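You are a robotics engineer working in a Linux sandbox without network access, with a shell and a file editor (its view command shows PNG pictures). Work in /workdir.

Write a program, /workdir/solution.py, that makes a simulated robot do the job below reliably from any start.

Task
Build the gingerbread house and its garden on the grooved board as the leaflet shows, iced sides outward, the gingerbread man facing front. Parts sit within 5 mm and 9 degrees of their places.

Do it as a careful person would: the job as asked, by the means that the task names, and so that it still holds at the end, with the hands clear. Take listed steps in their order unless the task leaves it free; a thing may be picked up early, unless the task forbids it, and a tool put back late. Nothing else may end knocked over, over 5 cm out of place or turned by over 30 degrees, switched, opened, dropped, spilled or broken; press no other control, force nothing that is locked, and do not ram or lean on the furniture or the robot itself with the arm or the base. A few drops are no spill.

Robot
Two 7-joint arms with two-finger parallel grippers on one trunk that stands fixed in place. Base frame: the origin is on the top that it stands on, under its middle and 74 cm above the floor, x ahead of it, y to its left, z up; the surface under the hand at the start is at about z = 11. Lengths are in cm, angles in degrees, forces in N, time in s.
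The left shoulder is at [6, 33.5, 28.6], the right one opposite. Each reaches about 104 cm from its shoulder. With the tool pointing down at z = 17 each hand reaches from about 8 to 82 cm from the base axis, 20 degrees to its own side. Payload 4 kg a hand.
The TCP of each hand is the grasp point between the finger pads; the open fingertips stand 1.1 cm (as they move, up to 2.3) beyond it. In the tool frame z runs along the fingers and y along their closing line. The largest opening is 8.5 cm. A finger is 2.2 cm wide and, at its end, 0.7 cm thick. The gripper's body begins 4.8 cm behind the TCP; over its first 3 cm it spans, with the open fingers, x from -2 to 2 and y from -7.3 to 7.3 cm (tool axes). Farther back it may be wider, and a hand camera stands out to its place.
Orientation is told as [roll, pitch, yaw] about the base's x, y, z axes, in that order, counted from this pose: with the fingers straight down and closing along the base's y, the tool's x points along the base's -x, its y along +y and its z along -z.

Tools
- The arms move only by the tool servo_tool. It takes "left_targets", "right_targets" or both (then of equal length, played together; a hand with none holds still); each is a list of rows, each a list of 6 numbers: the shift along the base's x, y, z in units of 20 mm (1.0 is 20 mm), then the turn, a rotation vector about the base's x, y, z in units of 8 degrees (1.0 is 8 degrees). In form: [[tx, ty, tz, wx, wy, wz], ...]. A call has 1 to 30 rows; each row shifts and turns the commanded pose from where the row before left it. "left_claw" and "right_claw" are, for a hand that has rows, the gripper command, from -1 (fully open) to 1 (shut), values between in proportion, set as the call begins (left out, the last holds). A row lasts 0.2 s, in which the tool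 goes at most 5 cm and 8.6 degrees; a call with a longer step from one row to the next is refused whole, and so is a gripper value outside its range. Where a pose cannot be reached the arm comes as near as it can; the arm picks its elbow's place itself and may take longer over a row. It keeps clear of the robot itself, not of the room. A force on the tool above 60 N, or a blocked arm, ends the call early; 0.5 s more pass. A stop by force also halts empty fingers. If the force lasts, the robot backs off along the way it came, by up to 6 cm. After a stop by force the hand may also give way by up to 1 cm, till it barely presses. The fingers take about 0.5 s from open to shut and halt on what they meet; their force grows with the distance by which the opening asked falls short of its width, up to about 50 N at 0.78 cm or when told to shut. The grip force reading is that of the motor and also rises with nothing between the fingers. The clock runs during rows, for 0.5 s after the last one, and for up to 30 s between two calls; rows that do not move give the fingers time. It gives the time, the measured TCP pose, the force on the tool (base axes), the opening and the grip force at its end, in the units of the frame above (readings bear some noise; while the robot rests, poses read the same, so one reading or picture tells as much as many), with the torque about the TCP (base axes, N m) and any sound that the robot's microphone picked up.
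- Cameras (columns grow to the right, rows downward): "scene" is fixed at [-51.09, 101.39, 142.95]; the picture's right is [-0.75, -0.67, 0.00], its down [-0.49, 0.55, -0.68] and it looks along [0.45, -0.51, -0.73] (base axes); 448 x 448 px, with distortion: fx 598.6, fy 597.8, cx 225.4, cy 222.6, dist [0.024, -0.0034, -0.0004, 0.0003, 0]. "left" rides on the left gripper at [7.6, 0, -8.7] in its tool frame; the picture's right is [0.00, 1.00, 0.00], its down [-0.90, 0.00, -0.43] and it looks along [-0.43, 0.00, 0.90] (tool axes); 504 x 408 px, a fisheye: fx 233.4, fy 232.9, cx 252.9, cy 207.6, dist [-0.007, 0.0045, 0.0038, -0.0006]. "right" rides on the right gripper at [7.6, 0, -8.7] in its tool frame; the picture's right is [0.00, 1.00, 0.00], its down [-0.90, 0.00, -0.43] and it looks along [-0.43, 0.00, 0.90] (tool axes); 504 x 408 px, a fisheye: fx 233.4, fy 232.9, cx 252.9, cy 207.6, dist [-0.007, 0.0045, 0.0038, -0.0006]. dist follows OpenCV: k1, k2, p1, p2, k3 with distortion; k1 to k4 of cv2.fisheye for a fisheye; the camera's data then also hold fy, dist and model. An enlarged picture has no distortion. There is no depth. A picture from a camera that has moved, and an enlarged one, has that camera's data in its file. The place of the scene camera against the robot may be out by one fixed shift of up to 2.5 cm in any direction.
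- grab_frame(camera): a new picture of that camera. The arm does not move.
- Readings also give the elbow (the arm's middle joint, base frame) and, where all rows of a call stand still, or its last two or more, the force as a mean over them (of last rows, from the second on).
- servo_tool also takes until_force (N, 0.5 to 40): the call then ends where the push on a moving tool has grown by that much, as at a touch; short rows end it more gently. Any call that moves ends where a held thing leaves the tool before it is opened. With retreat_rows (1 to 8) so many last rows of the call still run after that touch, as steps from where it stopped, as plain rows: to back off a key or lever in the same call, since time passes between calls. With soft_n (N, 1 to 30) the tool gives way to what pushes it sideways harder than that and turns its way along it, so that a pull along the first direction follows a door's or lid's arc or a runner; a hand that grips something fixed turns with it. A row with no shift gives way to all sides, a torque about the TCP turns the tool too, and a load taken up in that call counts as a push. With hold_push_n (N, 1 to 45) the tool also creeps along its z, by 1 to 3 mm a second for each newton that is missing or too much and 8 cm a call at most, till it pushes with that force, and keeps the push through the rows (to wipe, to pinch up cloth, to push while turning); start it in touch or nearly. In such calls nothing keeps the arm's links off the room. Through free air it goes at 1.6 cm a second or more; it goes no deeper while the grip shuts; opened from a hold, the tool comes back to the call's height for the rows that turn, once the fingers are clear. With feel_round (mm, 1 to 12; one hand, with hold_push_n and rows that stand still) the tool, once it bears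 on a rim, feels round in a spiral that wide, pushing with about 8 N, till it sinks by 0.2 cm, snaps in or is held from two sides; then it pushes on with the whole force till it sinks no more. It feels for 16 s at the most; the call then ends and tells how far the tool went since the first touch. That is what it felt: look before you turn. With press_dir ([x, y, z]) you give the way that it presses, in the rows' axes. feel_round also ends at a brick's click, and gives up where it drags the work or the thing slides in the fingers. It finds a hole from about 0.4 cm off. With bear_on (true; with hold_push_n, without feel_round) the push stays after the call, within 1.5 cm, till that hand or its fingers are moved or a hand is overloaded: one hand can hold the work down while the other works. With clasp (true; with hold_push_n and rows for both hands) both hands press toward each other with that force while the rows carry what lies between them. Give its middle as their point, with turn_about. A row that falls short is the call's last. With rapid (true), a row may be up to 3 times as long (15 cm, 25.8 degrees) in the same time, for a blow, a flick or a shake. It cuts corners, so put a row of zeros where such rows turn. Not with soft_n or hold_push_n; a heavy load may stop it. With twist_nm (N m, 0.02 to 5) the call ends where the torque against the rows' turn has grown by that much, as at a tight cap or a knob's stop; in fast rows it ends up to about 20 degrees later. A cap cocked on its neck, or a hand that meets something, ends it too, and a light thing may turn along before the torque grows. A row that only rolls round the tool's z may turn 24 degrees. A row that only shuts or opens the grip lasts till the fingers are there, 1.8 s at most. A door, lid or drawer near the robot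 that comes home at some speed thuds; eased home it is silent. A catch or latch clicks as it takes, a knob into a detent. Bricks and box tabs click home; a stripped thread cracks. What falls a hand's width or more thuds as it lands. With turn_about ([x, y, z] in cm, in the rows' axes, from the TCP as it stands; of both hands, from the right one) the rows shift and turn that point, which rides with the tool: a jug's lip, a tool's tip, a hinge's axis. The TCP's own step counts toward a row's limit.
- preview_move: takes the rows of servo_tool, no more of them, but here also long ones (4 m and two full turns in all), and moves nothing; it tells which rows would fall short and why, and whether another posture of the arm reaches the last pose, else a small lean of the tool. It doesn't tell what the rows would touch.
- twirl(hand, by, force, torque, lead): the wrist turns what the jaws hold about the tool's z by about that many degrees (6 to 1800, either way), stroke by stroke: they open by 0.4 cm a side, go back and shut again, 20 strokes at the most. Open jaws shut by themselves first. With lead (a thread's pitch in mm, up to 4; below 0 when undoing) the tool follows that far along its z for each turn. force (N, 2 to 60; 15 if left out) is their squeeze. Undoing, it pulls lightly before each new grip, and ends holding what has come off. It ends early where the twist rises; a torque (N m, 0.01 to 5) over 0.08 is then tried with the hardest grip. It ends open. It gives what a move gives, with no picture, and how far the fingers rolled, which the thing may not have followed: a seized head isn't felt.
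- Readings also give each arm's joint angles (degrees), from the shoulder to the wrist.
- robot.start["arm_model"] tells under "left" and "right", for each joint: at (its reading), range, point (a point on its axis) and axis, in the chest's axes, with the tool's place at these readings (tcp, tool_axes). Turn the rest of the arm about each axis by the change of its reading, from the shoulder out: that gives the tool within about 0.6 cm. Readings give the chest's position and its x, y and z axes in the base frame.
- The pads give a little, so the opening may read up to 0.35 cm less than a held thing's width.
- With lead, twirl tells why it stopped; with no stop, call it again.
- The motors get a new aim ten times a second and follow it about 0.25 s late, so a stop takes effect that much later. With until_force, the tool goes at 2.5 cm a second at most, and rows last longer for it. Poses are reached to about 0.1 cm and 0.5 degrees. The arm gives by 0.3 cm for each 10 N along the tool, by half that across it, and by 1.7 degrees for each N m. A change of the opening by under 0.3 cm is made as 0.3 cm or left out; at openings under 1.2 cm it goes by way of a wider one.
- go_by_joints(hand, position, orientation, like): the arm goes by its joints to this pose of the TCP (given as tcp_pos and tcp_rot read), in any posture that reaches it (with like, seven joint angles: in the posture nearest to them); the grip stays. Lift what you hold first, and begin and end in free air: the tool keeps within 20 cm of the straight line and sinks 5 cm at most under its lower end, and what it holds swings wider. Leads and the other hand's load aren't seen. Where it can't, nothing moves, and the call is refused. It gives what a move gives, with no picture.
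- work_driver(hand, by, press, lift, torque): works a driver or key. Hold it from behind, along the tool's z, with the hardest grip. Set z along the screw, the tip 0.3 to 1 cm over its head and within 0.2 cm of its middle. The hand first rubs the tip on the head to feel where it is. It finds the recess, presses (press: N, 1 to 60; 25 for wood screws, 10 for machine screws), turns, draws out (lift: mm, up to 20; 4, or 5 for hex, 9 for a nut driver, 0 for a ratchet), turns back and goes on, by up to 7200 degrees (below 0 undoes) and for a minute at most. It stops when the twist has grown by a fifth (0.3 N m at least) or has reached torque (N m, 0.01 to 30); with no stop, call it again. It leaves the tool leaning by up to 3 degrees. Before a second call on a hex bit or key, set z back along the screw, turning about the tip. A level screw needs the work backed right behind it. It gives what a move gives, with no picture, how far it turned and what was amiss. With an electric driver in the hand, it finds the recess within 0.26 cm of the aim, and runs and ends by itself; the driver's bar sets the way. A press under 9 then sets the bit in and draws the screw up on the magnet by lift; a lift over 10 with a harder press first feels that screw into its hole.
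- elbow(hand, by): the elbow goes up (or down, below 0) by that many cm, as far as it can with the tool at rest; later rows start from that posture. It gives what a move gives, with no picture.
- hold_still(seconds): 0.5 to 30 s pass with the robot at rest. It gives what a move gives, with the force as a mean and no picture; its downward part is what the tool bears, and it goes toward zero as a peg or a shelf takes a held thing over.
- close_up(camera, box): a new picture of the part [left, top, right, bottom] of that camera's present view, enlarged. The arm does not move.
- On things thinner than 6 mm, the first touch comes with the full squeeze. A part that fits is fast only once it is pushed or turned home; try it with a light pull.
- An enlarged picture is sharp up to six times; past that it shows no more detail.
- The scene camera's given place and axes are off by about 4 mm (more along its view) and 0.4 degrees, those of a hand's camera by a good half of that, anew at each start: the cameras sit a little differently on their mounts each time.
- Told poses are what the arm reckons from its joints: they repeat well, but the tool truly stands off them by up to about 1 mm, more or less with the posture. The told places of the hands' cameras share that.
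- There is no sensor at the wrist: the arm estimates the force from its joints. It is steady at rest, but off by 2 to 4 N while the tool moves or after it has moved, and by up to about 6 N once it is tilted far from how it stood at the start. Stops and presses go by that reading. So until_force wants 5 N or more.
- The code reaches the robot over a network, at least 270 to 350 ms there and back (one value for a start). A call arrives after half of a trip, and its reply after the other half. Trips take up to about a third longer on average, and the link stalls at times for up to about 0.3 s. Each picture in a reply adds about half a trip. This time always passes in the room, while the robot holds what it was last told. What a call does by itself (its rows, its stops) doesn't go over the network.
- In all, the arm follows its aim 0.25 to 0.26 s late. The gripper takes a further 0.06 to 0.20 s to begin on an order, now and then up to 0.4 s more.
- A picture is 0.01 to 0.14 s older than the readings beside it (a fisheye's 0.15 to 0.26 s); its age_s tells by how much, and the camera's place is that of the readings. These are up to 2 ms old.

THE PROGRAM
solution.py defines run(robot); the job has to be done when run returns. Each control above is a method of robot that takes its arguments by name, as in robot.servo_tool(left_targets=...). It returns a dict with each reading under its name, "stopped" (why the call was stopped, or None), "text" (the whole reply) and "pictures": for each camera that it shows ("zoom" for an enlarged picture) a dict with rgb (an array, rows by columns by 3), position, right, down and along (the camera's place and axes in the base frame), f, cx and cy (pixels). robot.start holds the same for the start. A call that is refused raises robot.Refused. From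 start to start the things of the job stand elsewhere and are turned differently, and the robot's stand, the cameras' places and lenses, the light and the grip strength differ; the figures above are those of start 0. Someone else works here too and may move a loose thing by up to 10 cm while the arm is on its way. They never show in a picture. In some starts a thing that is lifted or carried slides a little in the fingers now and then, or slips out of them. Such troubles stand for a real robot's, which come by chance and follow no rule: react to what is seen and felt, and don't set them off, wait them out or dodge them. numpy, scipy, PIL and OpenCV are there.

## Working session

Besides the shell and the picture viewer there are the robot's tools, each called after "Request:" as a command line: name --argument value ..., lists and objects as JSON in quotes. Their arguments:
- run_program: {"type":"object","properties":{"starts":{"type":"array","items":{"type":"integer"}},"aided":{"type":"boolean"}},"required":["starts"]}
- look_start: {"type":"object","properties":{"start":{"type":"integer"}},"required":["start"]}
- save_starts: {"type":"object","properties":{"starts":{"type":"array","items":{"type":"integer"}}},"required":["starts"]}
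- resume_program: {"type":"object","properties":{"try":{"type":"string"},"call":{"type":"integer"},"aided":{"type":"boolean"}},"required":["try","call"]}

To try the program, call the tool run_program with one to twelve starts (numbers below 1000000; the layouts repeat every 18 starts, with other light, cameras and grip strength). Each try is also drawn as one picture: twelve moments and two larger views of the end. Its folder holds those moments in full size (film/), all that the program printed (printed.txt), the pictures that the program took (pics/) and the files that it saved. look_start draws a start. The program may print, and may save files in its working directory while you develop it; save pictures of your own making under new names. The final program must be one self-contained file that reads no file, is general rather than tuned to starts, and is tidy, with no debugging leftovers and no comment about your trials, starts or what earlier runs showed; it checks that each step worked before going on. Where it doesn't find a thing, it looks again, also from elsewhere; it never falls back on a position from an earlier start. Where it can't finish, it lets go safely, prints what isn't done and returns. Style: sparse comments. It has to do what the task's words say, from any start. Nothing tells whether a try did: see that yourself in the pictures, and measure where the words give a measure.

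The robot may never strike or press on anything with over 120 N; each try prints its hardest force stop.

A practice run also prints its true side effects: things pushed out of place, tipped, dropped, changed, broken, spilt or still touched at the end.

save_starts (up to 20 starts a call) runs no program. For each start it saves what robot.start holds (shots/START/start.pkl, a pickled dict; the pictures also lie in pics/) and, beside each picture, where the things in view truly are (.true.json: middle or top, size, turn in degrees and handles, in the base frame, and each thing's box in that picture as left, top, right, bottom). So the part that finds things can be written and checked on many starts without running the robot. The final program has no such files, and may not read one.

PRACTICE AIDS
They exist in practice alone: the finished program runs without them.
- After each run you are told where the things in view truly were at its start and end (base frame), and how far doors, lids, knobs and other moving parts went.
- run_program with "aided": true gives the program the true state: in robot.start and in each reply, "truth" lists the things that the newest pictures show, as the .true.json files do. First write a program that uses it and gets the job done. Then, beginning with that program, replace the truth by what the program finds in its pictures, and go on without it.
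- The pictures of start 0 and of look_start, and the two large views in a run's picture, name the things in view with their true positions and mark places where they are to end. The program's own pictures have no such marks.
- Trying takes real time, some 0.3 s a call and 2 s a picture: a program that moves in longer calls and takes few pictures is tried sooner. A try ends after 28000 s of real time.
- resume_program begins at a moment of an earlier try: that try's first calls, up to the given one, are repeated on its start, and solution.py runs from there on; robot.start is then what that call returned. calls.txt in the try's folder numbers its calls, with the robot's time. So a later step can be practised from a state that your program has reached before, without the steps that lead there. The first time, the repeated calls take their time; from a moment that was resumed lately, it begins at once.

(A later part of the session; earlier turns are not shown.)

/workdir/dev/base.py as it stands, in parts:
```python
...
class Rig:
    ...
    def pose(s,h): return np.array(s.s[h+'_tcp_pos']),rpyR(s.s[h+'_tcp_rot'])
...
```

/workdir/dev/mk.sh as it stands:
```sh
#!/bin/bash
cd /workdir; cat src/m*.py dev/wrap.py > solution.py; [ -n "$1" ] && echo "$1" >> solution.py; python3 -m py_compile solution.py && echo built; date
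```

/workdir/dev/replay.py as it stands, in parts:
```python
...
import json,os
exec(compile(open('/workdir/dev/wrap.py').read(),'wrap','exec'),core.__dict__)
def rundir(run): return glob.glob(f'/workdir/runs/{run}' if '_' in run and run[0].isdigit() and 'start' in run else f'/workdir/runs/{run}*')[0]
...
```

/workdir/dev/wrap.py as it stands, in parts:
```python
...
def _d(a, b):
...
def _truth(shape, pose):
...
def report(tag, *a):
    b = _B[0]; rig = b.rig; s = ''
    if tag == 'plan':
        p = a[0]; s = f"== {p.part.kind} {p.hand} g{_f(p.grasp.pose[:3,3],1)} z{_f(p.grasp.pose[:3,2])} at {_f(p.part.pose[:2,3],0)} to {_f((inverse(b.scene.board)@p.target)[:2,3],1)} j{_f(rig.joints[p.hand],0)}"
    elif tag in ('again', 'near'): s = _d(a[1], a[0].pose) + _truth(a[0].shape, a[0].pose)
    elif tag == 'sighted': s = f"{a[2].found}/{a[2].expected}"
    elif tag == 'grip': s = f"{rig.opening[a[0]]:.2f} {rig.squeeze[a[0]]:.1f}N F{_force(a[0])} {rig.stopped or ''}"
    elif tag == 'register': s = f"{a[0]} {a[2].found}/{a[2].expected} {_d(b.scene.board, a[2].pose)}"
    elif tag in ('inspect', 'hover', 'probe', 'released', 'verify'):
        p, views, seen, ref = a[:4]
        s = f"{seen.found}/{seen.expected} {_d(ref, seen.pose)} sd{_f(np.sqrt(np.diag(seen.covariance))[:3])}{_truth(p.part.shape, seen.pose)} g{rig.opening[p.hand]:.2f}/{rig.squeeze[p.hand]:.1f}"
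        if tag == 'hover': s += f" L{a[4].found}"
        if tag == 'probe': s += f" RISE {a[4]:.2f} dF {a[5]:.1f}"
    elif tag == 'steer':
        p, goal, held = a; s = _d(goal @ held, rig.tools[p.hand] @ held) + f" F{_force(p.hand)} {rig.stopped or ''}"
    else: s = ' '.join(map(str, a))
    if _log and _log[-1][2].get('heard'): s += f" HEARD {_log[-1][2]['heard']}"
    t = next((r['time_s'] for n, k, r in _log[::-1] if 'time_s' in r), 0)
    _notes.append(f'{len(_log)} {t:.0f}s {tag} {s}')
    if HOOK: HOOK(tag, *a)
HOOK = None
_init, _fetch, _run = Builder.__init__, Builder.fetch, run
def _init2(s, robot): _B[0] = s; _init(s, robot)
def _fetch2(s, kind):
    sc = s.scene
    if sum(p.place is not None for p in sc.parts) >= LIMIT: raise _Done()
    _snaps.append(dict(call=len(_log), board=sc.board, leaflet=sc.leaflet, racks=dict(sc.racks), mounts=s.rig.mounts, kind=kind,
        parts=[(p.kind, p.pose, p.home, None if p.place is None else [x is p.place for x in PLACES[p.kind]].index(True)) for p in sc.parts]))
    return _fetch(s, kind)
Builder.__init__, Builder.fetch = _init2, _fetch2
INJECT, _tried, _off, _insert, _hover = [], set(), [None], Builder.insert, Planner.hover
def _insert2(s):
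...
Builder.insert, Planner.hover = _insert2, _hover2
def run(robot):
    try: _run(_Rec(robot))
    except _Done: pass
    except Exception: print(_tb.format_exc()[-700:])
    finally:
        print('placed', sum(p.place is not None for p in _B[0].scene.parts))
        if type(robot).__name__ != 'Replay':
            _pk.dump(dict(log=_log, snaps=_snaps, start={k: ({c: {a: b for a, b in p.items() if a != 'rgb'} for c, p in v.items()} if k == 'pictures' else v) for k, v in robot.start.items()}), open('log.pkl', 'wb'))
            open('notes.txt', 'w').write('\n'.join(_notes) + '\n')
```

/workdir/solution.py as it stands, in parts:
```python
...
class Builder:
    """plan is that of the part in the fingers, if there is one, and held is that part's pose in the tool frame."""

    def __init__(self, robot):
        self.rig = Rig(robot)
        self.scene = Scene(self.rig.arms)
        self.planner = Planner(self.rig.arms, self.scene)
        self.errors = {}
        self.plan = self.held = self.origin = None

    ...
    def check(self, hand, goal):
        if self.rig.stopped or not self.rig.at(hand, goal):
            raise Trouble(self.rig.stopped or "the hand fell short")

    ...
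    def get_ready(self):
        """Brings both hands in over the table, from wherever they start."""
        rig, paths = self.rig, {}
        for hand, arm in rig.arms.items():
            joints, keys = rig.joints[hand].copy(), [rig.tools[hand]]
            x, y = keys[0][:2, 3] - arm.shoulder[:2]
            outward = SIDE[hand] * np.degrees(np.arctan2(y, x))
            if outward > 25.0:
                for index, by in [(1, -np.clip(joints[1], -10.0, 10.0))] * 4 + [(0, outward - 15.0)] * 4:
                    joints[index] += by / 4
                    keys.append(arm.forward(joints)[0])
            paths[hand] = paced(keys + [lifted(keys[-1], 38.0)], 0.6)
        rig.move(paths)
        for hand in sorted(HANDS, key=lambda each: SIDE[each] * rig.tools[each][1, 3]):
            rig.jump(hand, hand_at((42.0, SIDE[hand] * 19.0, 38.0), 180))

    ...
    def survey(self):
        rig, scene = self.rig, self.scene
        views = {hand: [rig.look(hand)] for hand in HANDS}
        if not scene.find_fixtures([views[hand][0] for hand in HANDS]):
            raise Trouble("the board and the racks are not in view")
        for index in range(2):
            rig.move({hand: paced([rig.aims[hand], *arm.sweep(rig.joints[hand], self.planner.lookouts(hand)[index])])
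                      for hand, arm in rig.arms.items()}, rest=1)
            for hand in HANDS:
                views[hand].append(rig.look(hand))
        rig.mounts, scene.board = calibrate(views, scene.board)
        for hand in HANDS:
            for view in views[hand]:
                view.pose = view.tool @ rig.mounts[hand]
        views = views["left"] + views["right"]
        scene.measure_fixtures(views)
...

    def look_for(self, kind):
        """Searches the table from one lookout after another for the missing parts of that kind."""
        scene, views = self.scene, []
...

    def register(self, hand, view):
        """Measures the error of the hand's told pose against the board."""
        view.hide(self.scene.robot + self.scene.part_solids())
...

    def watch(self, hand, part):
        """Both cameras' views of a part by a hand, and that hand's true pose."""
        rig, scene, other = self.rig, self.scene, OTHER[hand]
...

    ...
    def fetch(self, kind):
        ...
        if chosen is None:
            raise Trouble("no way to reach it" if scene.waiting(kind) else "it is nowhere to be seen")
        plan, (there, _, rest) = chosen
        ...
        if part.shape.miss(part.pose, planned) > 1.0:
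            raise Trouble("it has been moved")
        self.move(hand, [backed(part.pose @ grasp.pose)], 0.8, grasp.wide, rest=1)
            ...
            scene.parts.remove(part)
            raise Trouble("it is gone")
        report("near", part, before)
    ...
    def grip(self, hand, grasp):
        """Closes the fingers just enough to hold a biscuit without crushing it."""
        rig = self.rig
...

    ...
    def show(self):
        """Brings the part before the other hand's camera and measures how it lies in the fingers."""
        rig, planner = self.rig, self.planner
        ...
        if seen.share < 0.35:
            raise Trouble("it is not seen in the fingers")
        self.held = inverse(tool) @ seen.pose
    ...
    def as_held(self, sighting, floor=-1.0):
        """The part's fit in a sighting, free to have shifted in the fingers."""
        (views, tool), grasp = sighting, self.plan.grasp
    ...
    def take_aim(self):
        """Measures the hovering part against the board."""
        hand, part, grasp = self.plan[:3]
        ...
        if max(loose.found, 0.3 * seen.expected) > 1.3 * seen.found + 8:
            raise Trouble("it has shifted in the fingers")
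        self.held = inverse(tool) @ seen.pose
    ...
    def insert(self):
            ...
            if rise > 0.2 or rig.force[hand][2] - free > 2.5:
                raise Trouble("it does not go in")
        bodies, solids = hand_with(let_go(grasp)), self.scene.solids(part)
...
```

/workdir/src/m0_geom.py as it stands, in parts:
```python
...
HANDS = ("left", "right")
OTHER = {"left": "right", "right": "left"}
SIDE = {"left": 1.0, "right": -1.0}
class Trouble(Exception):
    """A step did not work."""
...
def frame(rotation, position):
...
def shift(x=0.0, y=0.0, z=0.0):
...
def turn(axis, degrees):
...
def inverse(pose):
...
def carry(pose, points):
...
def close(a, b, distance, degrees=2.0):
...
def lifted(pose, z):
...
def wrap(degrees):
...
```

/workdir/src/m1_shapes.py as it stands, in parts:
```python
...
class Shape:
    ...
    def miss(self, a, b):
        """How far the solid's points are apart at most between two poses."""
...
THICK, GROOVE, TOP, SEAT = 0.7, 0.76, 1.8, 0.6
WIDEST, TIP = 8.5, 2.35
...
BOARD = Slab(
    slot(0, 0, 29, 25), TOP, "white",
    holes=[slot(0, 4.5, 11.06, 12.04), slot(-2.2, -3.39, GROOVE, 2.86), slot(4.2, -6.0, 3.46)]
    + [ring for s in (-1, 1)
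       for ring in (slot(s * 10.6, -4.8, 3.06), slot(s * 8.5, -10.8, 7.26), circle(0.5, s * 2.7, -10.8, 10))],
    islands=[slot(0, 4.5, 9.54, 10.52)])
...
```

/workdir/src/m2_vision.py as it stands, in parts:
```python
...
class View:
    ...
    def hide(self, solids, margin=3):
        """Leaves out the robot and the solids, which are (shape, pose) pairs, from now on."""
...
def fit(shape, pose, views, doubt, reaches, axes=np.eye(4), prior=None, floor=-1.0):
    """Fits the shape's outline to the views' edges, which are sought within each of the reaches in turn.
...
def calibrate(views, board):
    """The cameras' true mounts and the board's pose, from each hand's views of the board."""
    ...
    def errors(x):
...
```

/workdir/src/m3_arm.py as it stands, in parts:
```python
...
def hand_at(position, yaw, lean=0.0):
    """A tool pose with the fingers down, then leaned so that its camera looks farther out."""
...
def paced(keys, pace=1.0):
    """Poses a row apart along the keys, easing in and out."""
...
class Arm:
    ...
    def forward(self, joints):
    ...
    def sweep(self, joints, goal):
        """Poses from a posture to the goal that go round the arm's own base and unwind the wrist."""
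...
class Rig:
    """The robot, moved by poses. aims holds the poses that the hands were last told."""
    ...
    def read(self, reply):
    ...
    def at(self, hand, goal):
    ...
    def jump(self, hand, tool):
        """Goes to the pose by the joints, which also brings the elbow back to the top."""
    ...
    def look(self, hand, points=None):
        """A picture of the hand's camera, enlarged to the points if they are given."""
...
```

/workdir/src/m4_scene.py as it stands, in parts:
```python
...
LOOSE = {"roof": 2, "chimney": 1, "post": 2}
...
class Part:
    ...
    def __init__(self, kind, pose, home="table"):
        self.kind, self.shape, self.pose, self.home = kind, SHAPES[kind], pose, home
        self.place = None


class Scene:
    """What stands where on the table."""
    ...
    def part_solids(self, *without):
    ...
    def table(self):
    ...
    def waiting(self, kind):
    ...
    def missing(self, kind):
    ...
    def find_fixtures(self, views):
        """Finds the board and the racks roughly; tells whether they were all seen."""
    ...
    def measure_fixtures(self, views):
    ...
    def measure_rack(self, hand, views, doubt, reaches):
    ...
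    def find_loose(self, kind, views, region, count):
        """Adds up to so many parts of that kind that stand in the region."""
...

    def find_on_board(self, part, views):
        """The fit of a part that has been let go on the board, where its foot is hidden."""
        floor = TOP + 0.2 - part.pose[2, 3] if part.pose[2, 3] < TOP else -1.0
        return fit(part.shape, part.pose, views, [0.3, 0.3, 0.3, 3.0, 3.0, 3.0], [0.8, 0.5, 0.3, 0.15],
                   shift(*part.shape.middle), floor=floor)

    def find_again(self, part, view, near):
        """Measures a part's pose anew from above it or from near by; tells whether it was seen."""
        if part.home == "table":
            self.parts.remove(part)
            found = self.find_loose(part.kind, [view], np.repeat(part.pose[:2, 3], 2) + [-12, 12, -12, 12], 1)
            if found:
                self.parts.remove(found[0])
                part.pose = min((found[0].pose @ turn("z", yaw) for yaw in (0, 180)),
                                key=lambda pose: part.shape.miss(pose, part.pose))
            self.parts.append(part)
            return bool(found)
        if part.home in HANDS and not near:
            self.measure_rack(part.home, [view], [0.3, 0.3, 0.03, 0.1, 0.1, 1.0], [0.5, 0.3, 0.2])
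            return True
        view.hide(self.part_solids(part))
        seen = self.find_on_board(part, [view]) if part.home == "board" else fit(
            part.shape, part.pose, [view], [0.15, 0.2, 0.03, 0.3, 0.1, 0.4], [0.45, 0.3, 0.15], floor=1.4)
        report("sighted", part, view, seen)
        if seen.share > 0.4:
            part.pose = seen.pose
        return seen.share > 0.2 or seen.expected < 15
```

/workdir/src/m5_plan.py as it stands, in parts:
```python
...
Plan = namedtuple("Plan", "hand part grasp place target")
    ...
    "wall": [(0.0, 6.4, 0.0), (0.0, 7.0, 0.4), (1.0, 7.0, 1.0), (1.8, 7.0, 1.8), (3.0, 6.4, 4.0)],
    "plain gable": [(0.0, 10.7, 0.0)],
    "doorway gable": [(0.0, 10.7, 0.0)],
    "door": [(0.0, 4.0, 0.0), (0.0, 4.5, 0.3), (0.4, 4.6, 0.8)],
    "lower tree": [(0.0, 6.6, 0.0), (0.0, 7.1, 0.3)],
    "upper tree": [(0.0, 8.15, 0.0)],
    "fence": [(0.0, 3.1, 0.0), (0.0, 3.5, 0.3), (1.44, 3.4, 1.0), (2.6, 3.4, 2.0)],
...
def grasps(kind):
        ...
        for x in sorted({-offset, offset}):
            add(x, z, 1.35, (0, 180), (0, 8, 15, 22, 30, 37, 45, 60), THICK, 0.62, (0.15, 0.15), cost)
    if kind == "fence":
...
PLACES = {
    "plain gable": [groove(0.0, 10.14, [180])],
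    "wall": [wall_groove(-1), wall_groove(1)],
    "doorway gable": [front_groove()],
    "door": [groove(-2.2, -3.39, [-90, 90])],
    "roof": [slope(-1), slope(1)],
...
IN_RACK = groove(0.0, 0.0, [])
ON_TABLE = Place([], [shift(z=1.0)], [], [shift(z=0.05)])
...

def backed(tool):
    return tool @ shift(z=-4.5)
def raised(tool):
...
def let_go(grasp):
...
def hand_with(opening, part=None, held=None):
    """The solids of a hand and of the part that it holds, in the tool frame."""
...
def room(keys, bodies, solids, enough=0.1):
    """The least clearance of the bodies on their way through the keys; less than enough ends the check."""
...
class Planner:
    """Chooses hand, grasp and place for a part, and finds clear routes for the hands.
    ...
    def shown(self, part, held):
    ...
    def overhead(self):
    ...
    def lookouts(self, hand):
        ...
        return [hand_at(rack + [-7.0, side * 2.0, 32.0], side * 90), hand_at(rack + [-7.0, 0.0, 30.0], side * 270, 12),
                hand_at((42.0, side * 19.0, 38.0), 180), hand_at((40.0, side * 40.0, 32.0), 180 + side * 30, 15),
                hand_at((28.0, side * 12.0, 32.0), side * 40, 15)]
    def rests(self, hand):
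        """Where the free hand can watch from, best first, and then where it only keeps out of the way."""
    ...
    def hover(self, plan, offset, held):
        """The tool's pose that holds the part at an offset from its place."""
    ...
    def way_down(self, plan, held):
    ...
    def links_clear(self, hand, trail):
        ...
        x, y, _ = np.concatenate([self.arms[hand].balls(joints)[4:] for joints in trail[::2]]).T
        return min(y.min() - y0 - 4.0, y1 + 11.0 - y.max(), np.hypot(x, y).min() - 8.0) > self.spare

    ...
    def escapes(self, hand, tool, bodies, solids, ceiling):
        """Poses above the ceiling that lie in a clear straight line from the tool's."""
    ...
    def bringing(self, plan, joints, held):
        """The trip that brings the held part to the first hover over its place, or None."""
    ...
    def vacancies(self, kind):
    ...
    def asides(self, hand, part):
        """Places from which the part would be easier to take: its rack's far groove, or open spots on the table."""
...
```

```bash
cd /workdir; sed -i 's/(0, 8, 15, 22, 30, 37, 45, 60), THICK/(0, 8, 15, 22, 30, 37, 45), THICK/; s/y.min() - y0 - 4.0/y.min() - y0 - 3.0/' src/m5_plan.py
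cat > src/m6_job.py <<'E'


# ---------------------------------------------------------------- the job

ASIDES = [(0.0, 0.0), (0.0, 0.0), (0.0, 0.16), (0.0, -0.16), (0.18, 0.0), (-0.18, 0.0),
          (0.18, 0.16), (-0.18, -0.16), (0.18, -0.16), (-0.18, 0.16), (0.0, 0.3), (0.0, -0.3)]
RESTS_ON = {"roof": ("plain gable", "doorway gable", "wall"), "chimney": ("roof",), "upper tree": ("lower tree",)}


def report(*words):
    pass


class Builder:
    """plan is that of the part in the fingers, if there is one, and held is that part's pose in the tool frame."""

    def __init__(self, robot):
        self.rig = Rig(robot)
        self.scene = Scene(self.rig.arms)
        self.planner = Planner(self.rig.arms, self.scene)
        self.errors = {}
        self.plan = self.held = self.origin = None

    # ---- moving

    def move(self, hand, keys, pace, opening=None, **options):
        rig = self.rig
        rig.move({hand: paced([rig.aims[hand], *keys], pace)}, {} if opening is None else {hand: opening}, **options)
        self.check(hand, keys[-1])

    def check(self, hand, goal):
        if self.rig.stopped or not self.rig.at(hand, goal):
            raise Trouble(self.rig.stopped or "the hand fell short")

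    def travel(self, trip, openings=None):
        if not trip:
            raise Trouble("there is no clear way")
        for move in trip:
            paths = {hand: route.poses for hand, route in move.items() if route.poses}
            if paths:
                self.rig.move(paths, {hand: gap for hand, gap in (openings or {}).items() if hand in paths}, rest=1)
            for hand, path in paths.items():
                self.check(hand, path[-1])

    def go(self, hand, goal):
        """Takes a hand to the goal, with the part that it holds or else open."""
        joints, plan = self.rig.joints, self.plan
        bodies = hand_with(plan.grasp.width, plan.part, self.held) if plan else hand_with(WIDEST)
        route = self.planner.route(hand, joints[hand], [], [goal], bodies, plan and plan.part)
        self.travel(route and self.planner.trip(joints, hand, route),
                    {each: WIDEST for each in HANDS if not (plan and each == hand)})

    def get_ready(self):
        """Brings both hands in over the table, from wherever they start."""
        rig, paths = self.rig, {}
        for hand, arm in rig.arms.items():
            joints, keys = rig.joints[hand].copy(), [rig.tools[hand]]
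            x, y = keys[0][:2, 3] - arm.shoulder[:2]
            outward = SIDE[hand] * np.degrees(np.arctan2(y, x))
            if outward > 25.0:
                for index, by in [(1, -np.clip(joints[1], -10.0, 10.0))] * 4 + [(0, outward - 15.0)] * 4:
                    joints[index] += by / 4
                    keys.append(arm.forward(joints)[0])
            paths[hand] = paced(keys + [lifted(keys[-1], 38.0)], 0.6)
        rig.move(paths)
        for hand in sorted(HANDS, key=lambda each: SIDE[each] * rig.tools[each][1, 3]):
            rig.jump(hand, ready(hand))

    def regroup(self, hands):
        """Raises empty hands and unwinds their arms."""
        rig, planner = self.rig, self.planner
        for hand in sorted(hands, key=lambda each: SIDE[each] * rig.tools[each][1, 3]):
            bodies = hand_with(round(float(rig.opening[hand]), 1))
            ends = planner.escapes(hand, rig.tools[hand], bodies, self.scene.solids(), 30.0)
            if not ends:
                raise Trouble("a hand is hemmed in")
            if not rig.at(hand, ends[0]):
                rig.move({hand: paced([rig.aims[hand], ends[0]], 0.6)})
            if rig.tools[hand][2, 3] < 25.0:
                raise Trouble("a hand is hemmed in")
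            rig.jump(hand, ready(hand))

    def stuck(self, hand):
        return not any(self.planner.route(hand, self.rig.joints[hand], [], [rest], hand_with(WIDEST))
                       for rest in self.planner.rests(hand)[::-1])

    # ---- looking

    def survey(self):
        rig, scene = self.rig, self.scene
        views = {hand: [rig.look(hand)] for hand in HANDS}
        if not scene.find_fixtures([views[hand][0] for hand in HANDS]):
            rig.move({hand: paced([rig.aims[hand], shift(-4.0, 0.0, 8.0) @ rig.aims[hand]]) for hand in HANDS}, rest=1)
            views = {hand: [*views[hand], rig.look(hand)] for hand in HANDS}
            if not scene.find_fixtures(views["left"] + views["right"]):
                raise Trouble("the board and the racks are not in view")
        for index in range(2):
            rig.move({hand: paced([rig.aims[hand], *arm.sweep(rig.joints[hand], self.planner.lookouts(hand)[index])])
                      for hand, arm in rig.arms.items()}, rest=1)
            for hand in HANDS:
                views[hand].append(rig.look(hand))
        rig.mounts, scene.board = calibrate(views, scene.board)
        for hand in HANDS:
            for view in views[hand]:
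                view.pose = view.tool @ rig.mounts[hand]
        views = views["left"] + views["right"]
        scene.measure_fixtures(views)
        for kind, count in LOOSE.items():
            scene.find_loose(kind, views, scene.table() + [1, -1, 1, -1], count)
        for kind in LOOSE:
            self.look_for(kind)

    def look_for(self, kind):
        """Searches the table from one lookout after another for the missing parts of that kind."""
        scene, views = self.scene, []
        lookouts = zip(*([(hand, tool) for tool in self.planner.lookouts(hand)] for hand in HANDS))
        for hand, tool in itertools.chain(*lookouts):
            if scene.missing(kind) <= 0:
                return
            with suppress(Trouble):
                self.go(hand, tool)
            views += [self.rig.look(each) for each in HANDS]
            scene.find_loose(kind, views, scene.table() + [1, -1, 1, -1], scene.missing(kind))
            report("look_for", kind, scene.missing(kind))

    def register(self, hand, view):
        """Measures the error of the hand's told pose against the board."""
        view.hide(self.scene.robot + self.scene.part_solids())
        seen = fit(BOARD, self.scene.board, [view], [0.15, 0.15, 0.15, 0.25, 0.25, 0.25], [0.5, 0.3, 0.15])
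        error = self.scene.board @ inverse(seen.pose) if seen.found > 25 and seen.share > 0.5 else np.eye(4)
        self.errors[hand] = (view.tool, error)
        report("register", hand, view, seen)

    def watch(self, hand, part):
        """Both cameras' views of a part by a hand, and that hand's true pose."""
        rig, scene, other = self.rig, self.scene, OTHER[hand]
        own = rig.look(hand)
        if self.plan:
            part.pose = own.tool @ self.held
        self.register(hand, own)
        if other not in self.errors or not rig.at(other, self.errors[other][0]):
            self.register(other, rig.look(other, carry(scene.board, BOARD.corners)))
        margin = np.concatenate([1.2 * np.eye(3), -1.2 * np.eye(3)])
        side = rig.look(other, (carry(part.pose, part.shape.corners)[:, None] + margin).reshape(-1, 3))
        for each, view in ((hand, own), (other, side)):
            view.pose = self.errors[each][1] @ view.pose
            view.hide(scene.part_solids(part))
        return [own, side], self.errors[hand][1] @ own.tool

    def overlook(self, hand):
        """Both cameras' views of all that is on the board, with this hand above it."""
        self.go(hand, self.planner.overhead())
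        points = carry(self.scene.board, [*BOARD.corners, (0.0, 7.5, 18.0)])
        views = [self.rig.look(each, points) for each in HANDS]
        for each, view in zip(HANDS, views):
            self.register(each, view)
            view.pose = self.errors[each][1] @ view.pose
        return views

    # ---- picking

    def choose(self, kind):
        """A plan for a part of that kind: to build it in, or else to set it where it is easier to take."""
        planner = self.planner
        if not self.scene.waiting(kind):
            self.look_for(kind)
        if not self.scene.waiting(kind):
            raise Trouble("it is nowhere to be seen")
        chosen = not any(map(self.stuck, HANDS)) and planner.plan(kind, self.rig.joints, planner.destinations)
        if not chosen:
            self.regroup(HANDS)
            chosen = (planner.plan(kind, self.rig.joints, planner.destinations)
                      or planner.plan(kind, self.rig.joints, planner.asides))
        if not chosen:
            raise Trouble("there is no way to reach it")
        return chosen

    def fetch(self, plan, trip):
        rig, scene = self.rig, self.scene
        hand, part, grasp = plan[:3]
        planned = part.pose
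        report("plan", plan)
        self.travel(trip, {hand: 0.0, OTHER[hand]: WIDEST})
        if rig.opening[hand] > 0.3:
            rig.move({}, {hand: 0.0}, rest=1)
        scene.find_again(part, rig.look(hand), near=False)
        report("again", part, planned)
        if part.shape.miss(part.pose, planned) > 1.0:
            raise Trouble("it has been moved")
        self.move(hand, [backed(part.pose @ grasp.pose)], 0.8, grasp.wide, rest=1)
        before = part.pose
        if not scene.find_again(part, rig.look(hand), near=True):
            scene.parts.remove(part)
            raise Trouble("it is gone")
        report("near", part, before)
        if part.shape.miss(part.pose, planned) > 1.2:
            raise Trouble("it has been moved")
        tool = part.pose @ grasp.pose
        try:
            self.move(hand, [backed(tool), tool], 0.3)
            self.grip(hand, grasp)
        except Trouble:
            self.withdraw(hand, grasp.wide)
            raise
        if plan.place is IN_RACK:
            plan = plan._replace(target=plan.target @ inverse(planned) @ part.pose)
        self.plan, self.held, self.origin = plan, inverse(grasp.pose), part.pose
        self.move(hand, [raised(tool)], 0.25)

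    def grip(self, hand, grasp):
        """Closes the fingers just enough to hold a biscuit without crushing it."""
        rig = self.rig
        for less in (0.0, 0.02, 0.09):
            rig.move({}, {hand: grasp.ask - less}, rest=2)
            report("grip", hand, grasp)
            if rig.stopped or rig.opening[hand] > grasp.width + 0.15:
                rig.move({hand: []}, rest=3)
                report("grip", hand, grasp)
            if rig.squeeze[hand] > 1.5:
                return
            rig.move({}, {hand: grasp.wide}, rest=1)
        raise Trouble("there is nothing between the fingers")

    def withdraw(self, hand, opening):
        rig = self.rig
        rig.move({}, {hand: opening}, rest=2)
        rig.move({hand: paced([rig.aims[hand], backed(rig.aims[hand])], 0.3)})

    def show(self):
        """Brings the part before the other hand's camera and measures how it lies in the fingers."""
        hand, part, grasp = self.plan[:3]
        self.go(hand, self.planner.shown(part, self.held))
        views, tool = self.watch(hand, part)
        prior, fits = tool @ inverse(grasp.pose), []
        for swing, first in ((0, 3), (0, 0), (-12, 0), (12, 0), (-25, 0), (25, 0)):
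            fits.append(fit(part.shape, tool @ turn("y", swing) @ self.held, views, grasp.play * [1, 1, 1, 1, 3, 1],
                            [0.9, 0.6, 0.35, 0.25, 0.17, 0.12][first:], grasp.pose, prior))
            seen = max(fits, key=lambda each: each.found)
            if not first and seen.share > 0.7:
                break
        report("inspect", self.plan, views, seen, prior)
        if seen.share < 0.35:
            raise Trouble("it is not seen in the fingers")
        self.held = inverse(tool) @ seen.pose

    # ---- placing

    def steer(self, offsets, pace, aside=(0.0, 0.0)):
        """Takes the part through offsets from its place, as far as the fingers have room."""
        hand, part, grasp, place, target = self.plan
        plan, keys = self.plan._replace(target=target @ shift(*aside)), []
        error = self.errors[hand][1] if place.poses else np.eye(4)
        bodies, solids = hand_with(let_go(grasp)), self.scene.solids(part)
        for offset in offsets:
            tools = [shift(z=short) @ self.planner.hover(plan, offset, self.held) for short in np.arange(0.0, 0.9, 0.1)]
            keys.append(inverse(error) @ next((tool for tool in tools if room([tool], bodies, solids) > 0.1), tools[0]))
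        self.rig.move({hand: paced([self.rig.aims[hand], *keys], pace)})
        report("steer", self.plan, keys[-1], self.held)
        self.check(hand, keys[-1])
        return self.rig.force[hand][2]

    def as_held(self, sighting, floor=-1.0, slides=(0.0,)):
        """The part's fit in a sighting, free to have shifted in the fingers."""
        (views, tool), (_, part, grasp, _, _) = sighting, self.plan
        return max((fit(part.shape, shift(z=slide) @ tool @ self.held, views, grasp.play, [0.6, 0.35, 0.2, 0.12],
                        grasp.pose, floor=floor) for slide in slides), key=lambda each: each.found)

    def take_aim(self):
        """Measures the hovering part against the board."""
        hand, part, grasp = self.plan[:3]
        views, tool = sighting = self.watch(hand, part)
        seen = fit(part.shape, tool @ self.held, views, np.minimum(grasp.play, [0.12, 0.08, 0.12, 0.5, 0.5, 0.5]),
                   [0.4, 0.25, 0.15, 0.1], frame(grasp.pose[:3, :3], part.shape.middle))
        loose = self.as_held(sighting)
        report("hover", self.plan, views, seen, tool @ self.held, loose)
        better = 1.3 * seen.found + 8
        if 0.3 * seen.expected > better or (loose.found > better and part.shape.miss(loose.pose, seen.pose) > 0.45):
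            raise Trouble("it has shifted in the fingers")
        self.held = inverse(tool) @ seen.pose

    def feel_in(self):
        """Lowers the part by steps; where a rim stops it, tries again a little aside. Gives that and the free force."""
        place = self.plan.place
        for aside in ASIDES:
            free = self.steer([place.hovers[-1], place.probes[0]], 0.15, aside)
            for offset in place.probes[1:]:
                force = self.steer([offset], 0.06, aside)
                report("felt", aside, force - free)
                if force > free + 2.3:
                    break
            else:
                return aside, free
            self.steer(place.hovers[-1:], 0.15, aside)
        raise Trouble("it does not go in")

    def make_up_slide(self, aside, free):
        """A rim may have pushed the part up in the fingers: looks how far, and lowers it by as much."""
        hand, part, _, place, _ = self.plan
        views, tool = sighting = self.watch(hand, part)
        seen = self.as_held(sighting, 1.0, (0.0, 0.6))
        slide = (carry(seen.pose, part.shape.middle) - carry(tool @ self.held, part.shape.middle))[2]
        report("probe", self.plan, views, seen, tool @ self.held, slide, self.rig.force[hand][2] - free)
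        if slide > 0.25:
            self.held = inverse(tool) @ shift(z=min(slide, 0.9) - 0.1) @ tool @ self.held
            if self.steer(place.probes[-1:], 0.06, aside) > free + 2.3:
                raise Trouble("it does not go in")

    def lower(self):
        place, aside = self.plan.place, (0.0, 0.0)
        for index, offset in enumerate(place.hovers * bool(place.poses)):
            if index:
                self.steer([offset], 0.1)
            self.take_aim()
        if place.probes:
            aside, free = self.feel_in()
            if place.poses:
                self.make_up_slide(aside, free)
        self.steer(place.lowering, 0.08, aside)

    def put(self):
        """Takes the held part to where its plan ends, and lets go."""
        rig, planner, plan = self.rig, self.planner, self.plan
        hand, part, grasp, place, target = plan
        if place.poses:
            self.show()
        self.travel(planner.bringing(plan, rig.joints, self.held)
                    or planner.bringing(plan, rig.joints, inverse(grasp.pose)))
        try:
            self.lower()
        except Trouble:
            top = planner.way_down(plan, self.held)[0][2, 3]
            rig.move({hand: paced([rig.aims[hand], lifted(rig.aims[hand], top)], 0.2)})
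            raise
        self.plan, part.pose = None, target
        self.withdraw(hand, let_go(grasp))
        if place.poses:
            part.home, part.place = "board", place
            if not self.sits(part, self.watch(hand, part)[0]) or part.kind == "fence":
                self.review([part], hand)
        elif place is ON_TABLE:
            part.home = "table"

    def put_back(self):
        """Lets go of the held part where it came from, or else where it can stand."""
        plan, part = self.plan, self.plan.part
        ends = [(0.0, ON_TABLE if part.kind in LOOSE else IN_RACK, self.origin)] * (part.home != "board")
        for _, place, target in ends + self.planner.asides(plan.hand, part)[:8]:
            self.plan = plan._replace(place=place, target=target)
            with suppress(Trouble):
                return self.put()
            if self.plan is None:
                return None
        self.plan = plan
        raise Trouble("there is nowhere to put it down")

    # ---- checking

    def sits(self, part, views):
        """Whether a part that was built in is still at its place, as far as the views can tell."""
        part.seen = self.scene.find_on_board(part, [view.hide(self.scene.part_solids(part)) for view in views])
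        middle = shift(*part.shape.middle)
        report("released", part, views, part.seen, part.pose)
        return part.seen.expected < 20 or (
            part.seen.share > 0.3 and part.shape.miss(part.seen.pose, part.pose) < 0.9
            and close(part.pose @ middle, part.seen.pose @ middle, 0.5, 8.0))

    def review(self, parts, hand):
        """Looks at the parts from above. One that is off its place waits there to be taken again."""
        views = self.overlook(hand)
        for part in [part for part in parts if not self.sits(part, views)]:
            report("off", part.kind)
            if any(each.place and part.kind in RESTS_ON.get(each.kind, ()) for each in self.scene.parts):
                print(f"The {part.kind} may be off its place.")
            elif part.seen.share > 0.3:
                part.pose, part.place = part.seen.pose, None
            else:
                self.scene.parts.remove(part)

    # ---- the whole

    def step(self, kind, setbacks):
        """Builds one part in, or sets it aside. One that keeps failing is put back, to be taken in another way."""
        if self.plan is None:
            plan, trip = self.choose(kind)
            self.planner.failures[plan.hand, id(plan.part), id(plan.grasp)] += setbacks > 1
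            self.fetch(plan, trip)
        elif setbacks % 4 == 0:
            self.put_back()
            return
        elif self.stuck(OTHER[self.plan.hand]):
            self.regroup([OTHER[self.plan.hand]])
        self.put()

    def complete(self, kind):
        setbacks = 0
        for _ in range(12):
            if not self.planner.vacancies(kind):
                return
            try:
                self.step(kind, setbacks)
            except Trouble as trouble:
                report("trouble", trouble)
                setbacks += 1
                if self.plan and self.rig.squeeze[self.plan.hand] < 0.7:
                    self.plan.part.pose, self.plan = self.origin, None
        if self.plan:
            self.put_back()

    def build(self):
        """Goes through the leaflet's steps, and once more for what the review finds amiss."""
        for _ in range(2):
            for kind in PLACES:
                if not any(map(self.planner.vacancies, RESTS_ON.get(kind, ()))):
                    self.complete(kind)
            hand = min(HANDS, key=lambda each: np.linalg.norm(self.rig.tools[each] - self.planner.overhead()))
            self.review([part for part in self.scene.parts if part.place], hand)
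            if not any(map(self.planner.vacancies, PLACES)):
                break


def run(robot):
    builder = Builder(robot)
    try:
        builder.get_ready()
        builder.survey()
        builder.build()
    except Trouble as trouble:
        print("Stopped:", trouble)
    if builder.scene.parts and builder.plan is None:
        with suppress(Trouble):
            builder.regroup(HANDS)
    undone = [kind for kind in PLACES for _ in builder.planner.vacancies(kind)]
    print("Not in place: " + ", ".join(undone) if undone else "The house and its garden are built.")
E
python3 - <<'E'
p='/workdir/src/m5_plan.py'; s=open(p).read()
s=s.replace('''def backed(tool):''','''def ready(hand):
    return hand_at((42.0, SIDE[hand] * 19.0, 38.0), 180)


def backed(tool):''')
s=s.replace('''                hand_at((42.0, side * 19.0, 38.0), 180), hand_at((40.0''','''                ready(hand), hand_at((40.0''')
open(p,'w').write(s)
p='/workdir/src/m4_scene.py'; s=open(p).read()
s=s.replace("        self.place = None\n","        self.place = self.seen = None\n")
a=s.index('    def find_on_board'); 
s=s[:a]+'''    def find_on_board(self, part, views):
        """The fit of a part that has been let go on the board, where its foot is hidden and one end may have caught."""
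        floor = TOP + 0.2 - part.pose[2, 3] if part.pose[2, 3] < TOP else -1.0
        starts = [part.pose] + [part.pose @ shift(z=0.6) @ turn("y", tilt) for tilt in (-9, 9) if part.kind == "fence"]
        return max((fit(part.shape, start, views, [0.3, 0.3, 0.3, 3.0, 3.0, 3.0], [0.8, 0.5, 0.3, 0.15],
                        shift(*part.shape.middle), floor=floor) for start in starts), key=lambda each: each.found)

    def find_again(self, part, view, near):
        """Measures a part's pose anew from above it or from near by; tells whether it may still be there."""
        if part.home == "table":
            self.parts.remove(part)
            found = self.find_loose(part.kind, [view], np.repeat(part.pose[:2, 3], 2) + [-12, 12, -12, 12], 1)
            self.parts = [each for each in self.parts if each not in found] + [part]
            if found:
                part.pose = min((found[0].pose @ turn("z", yaw) for yaw in (0, 180)),
                                key=lambda pose: part.shape.miss(pose, part.pose))
                return True
        if part.home in HANDS and not near:
            self.measure_rack(part.home, [view], [0.3, 0.3, 0.03, 0.1, 0.1, 1.0], [0.5, 0.3, 0.2])
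            return True
        view.hide(self.part_solids(part))
        seen = self.find_on_board(part, [view]) if part.home == "board" else fit(
            part.shape, part.pose, [view], [0.15, 0.2, 0.03, 0.3, 0.1, 0.4], [0.45, 0.3, 0.15],
            floor=1.4 if part.home in HANDS else -1.0)
        report("sighted", part, view, seen)
        if seen.share > 0.4:
            part.pose = seen.pose
        return seen.share > 0.3 or seen.expected < 15 or part.kind not in LOOSE
'''
open(p,'w').write(s)
E
python3 - <<'E'
p='/workdir/dev/wrap.py'; s=open(p).read()
s=s.replace("""        p, views, seen, ref = a[:4]
""","""        p, views, seen, ref = a[:4]
        if tag == 'released': p = Plan('left', p, None, None, None); s = p.part.kind[:7] + ' '
""").replace("""        s = f"{seen.found}/{seen.expected} {_d(ref""","""        s += f"{seen.found}/{seen.expected} {_d(ref""")
s=s.replace("""{_truth(p.part.shape, seen.pose)} g{rig.opening[p.hand]:.2f}/{rig.squeeze[p.hand]:.1f}\"""","""{_truth(p.part.shape, seen.pose)}" + (f" g{rig.opening[p.hand]:.2f}/{rig.squeeze[p.hand]:.1f}" if p.grasp else '')""")
s=s.replace("    elif tag == 'steer':","    elif tag == 'felt': s = f'{a[0]} {a[1]:.1f}' + (' MISS' if a[1] > 2.3 else '')\n    elif tag == 'steer':")
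s=s.replace("def _fetch2(s, kind):\n    sc = s.scene","def _fetch2(s, kind):\n    sc = s.scene").replace("Builder.__init__, Builder.fetch, run","Builder.__init__, Builder.choose, run").replace("Builder.__init__, Builder.fetch = ","Builder.__init__, Builder.choose = ")
s=s.replace("Builder.insert","Builder.feel_in")
s=s.replace("""def run(robot):
    try""","""SKIP = ()
_complete = Builder.complete
def _complete2(s, kind):
    if kind in SKIP: return
    return _complete(s, kind)
Builder.complete = _complete2
def run(robot):
    try""")
open(p,'w').write(s)
E
dev/mk.sh; timeout 500 python3 dev/u6.py "[7,14,6,13]"
```

```text
built
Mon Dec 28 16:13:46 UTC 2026
7 plR waL15r400 waRr400x-1.8 doL15r001 doRr400x0.4 roRr004 roL12r005 chimney:FAIL loL15 loLr501 upR8r500 upRA45 upL8r400 maLr500 feR15r500m0.19 feRA37e feR22r001x-2.6 poR15r400 poRA15r004[9s]@[ 46. -46.] poR 866 51s
14 plRr001 waL15r400 waRr400x-1.8 doL15r001 doRr400x0.4 roR20 roL27 chRr001 loL15 loLr501 upRJ8r400 upRA45 upL8r400 maLr500 feR15r400m0.28 feRA37e feR15r001x-2.6 poR15r400 poL 831 45s
6 plR waR15 waL22 doL8r001 doL15x0.4 roR12 roL27 chR45 loRJ15 loL15 upL8r400 upR8r400 maR feR15r400 feL15r400x1.4 poR poL 773 40s
13 plR waR8 waL15x-1.0 doL doL8x0.4 roRr003 roR27r500[20s] chR loL8 loR15 upL8 upL8r501 maR feL30r001 feL15r401 poL poR15 707 39s
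```

```bash
cd /workdir; ls; wc -l src/*.py solution.py
```

```text
__pycache__
dev
pics
runs
shots
solution.py
src
start0
   120 src/m0_geom.py
   228 src/m1_shapes.py
   198 src/m2_vision.py
   181 src/m3_arm.py
   122 src/m4_scene.py
   392 src/m5_plan.py
   433 src/m6_job.py
  1759 solution.py
  3433 total
```

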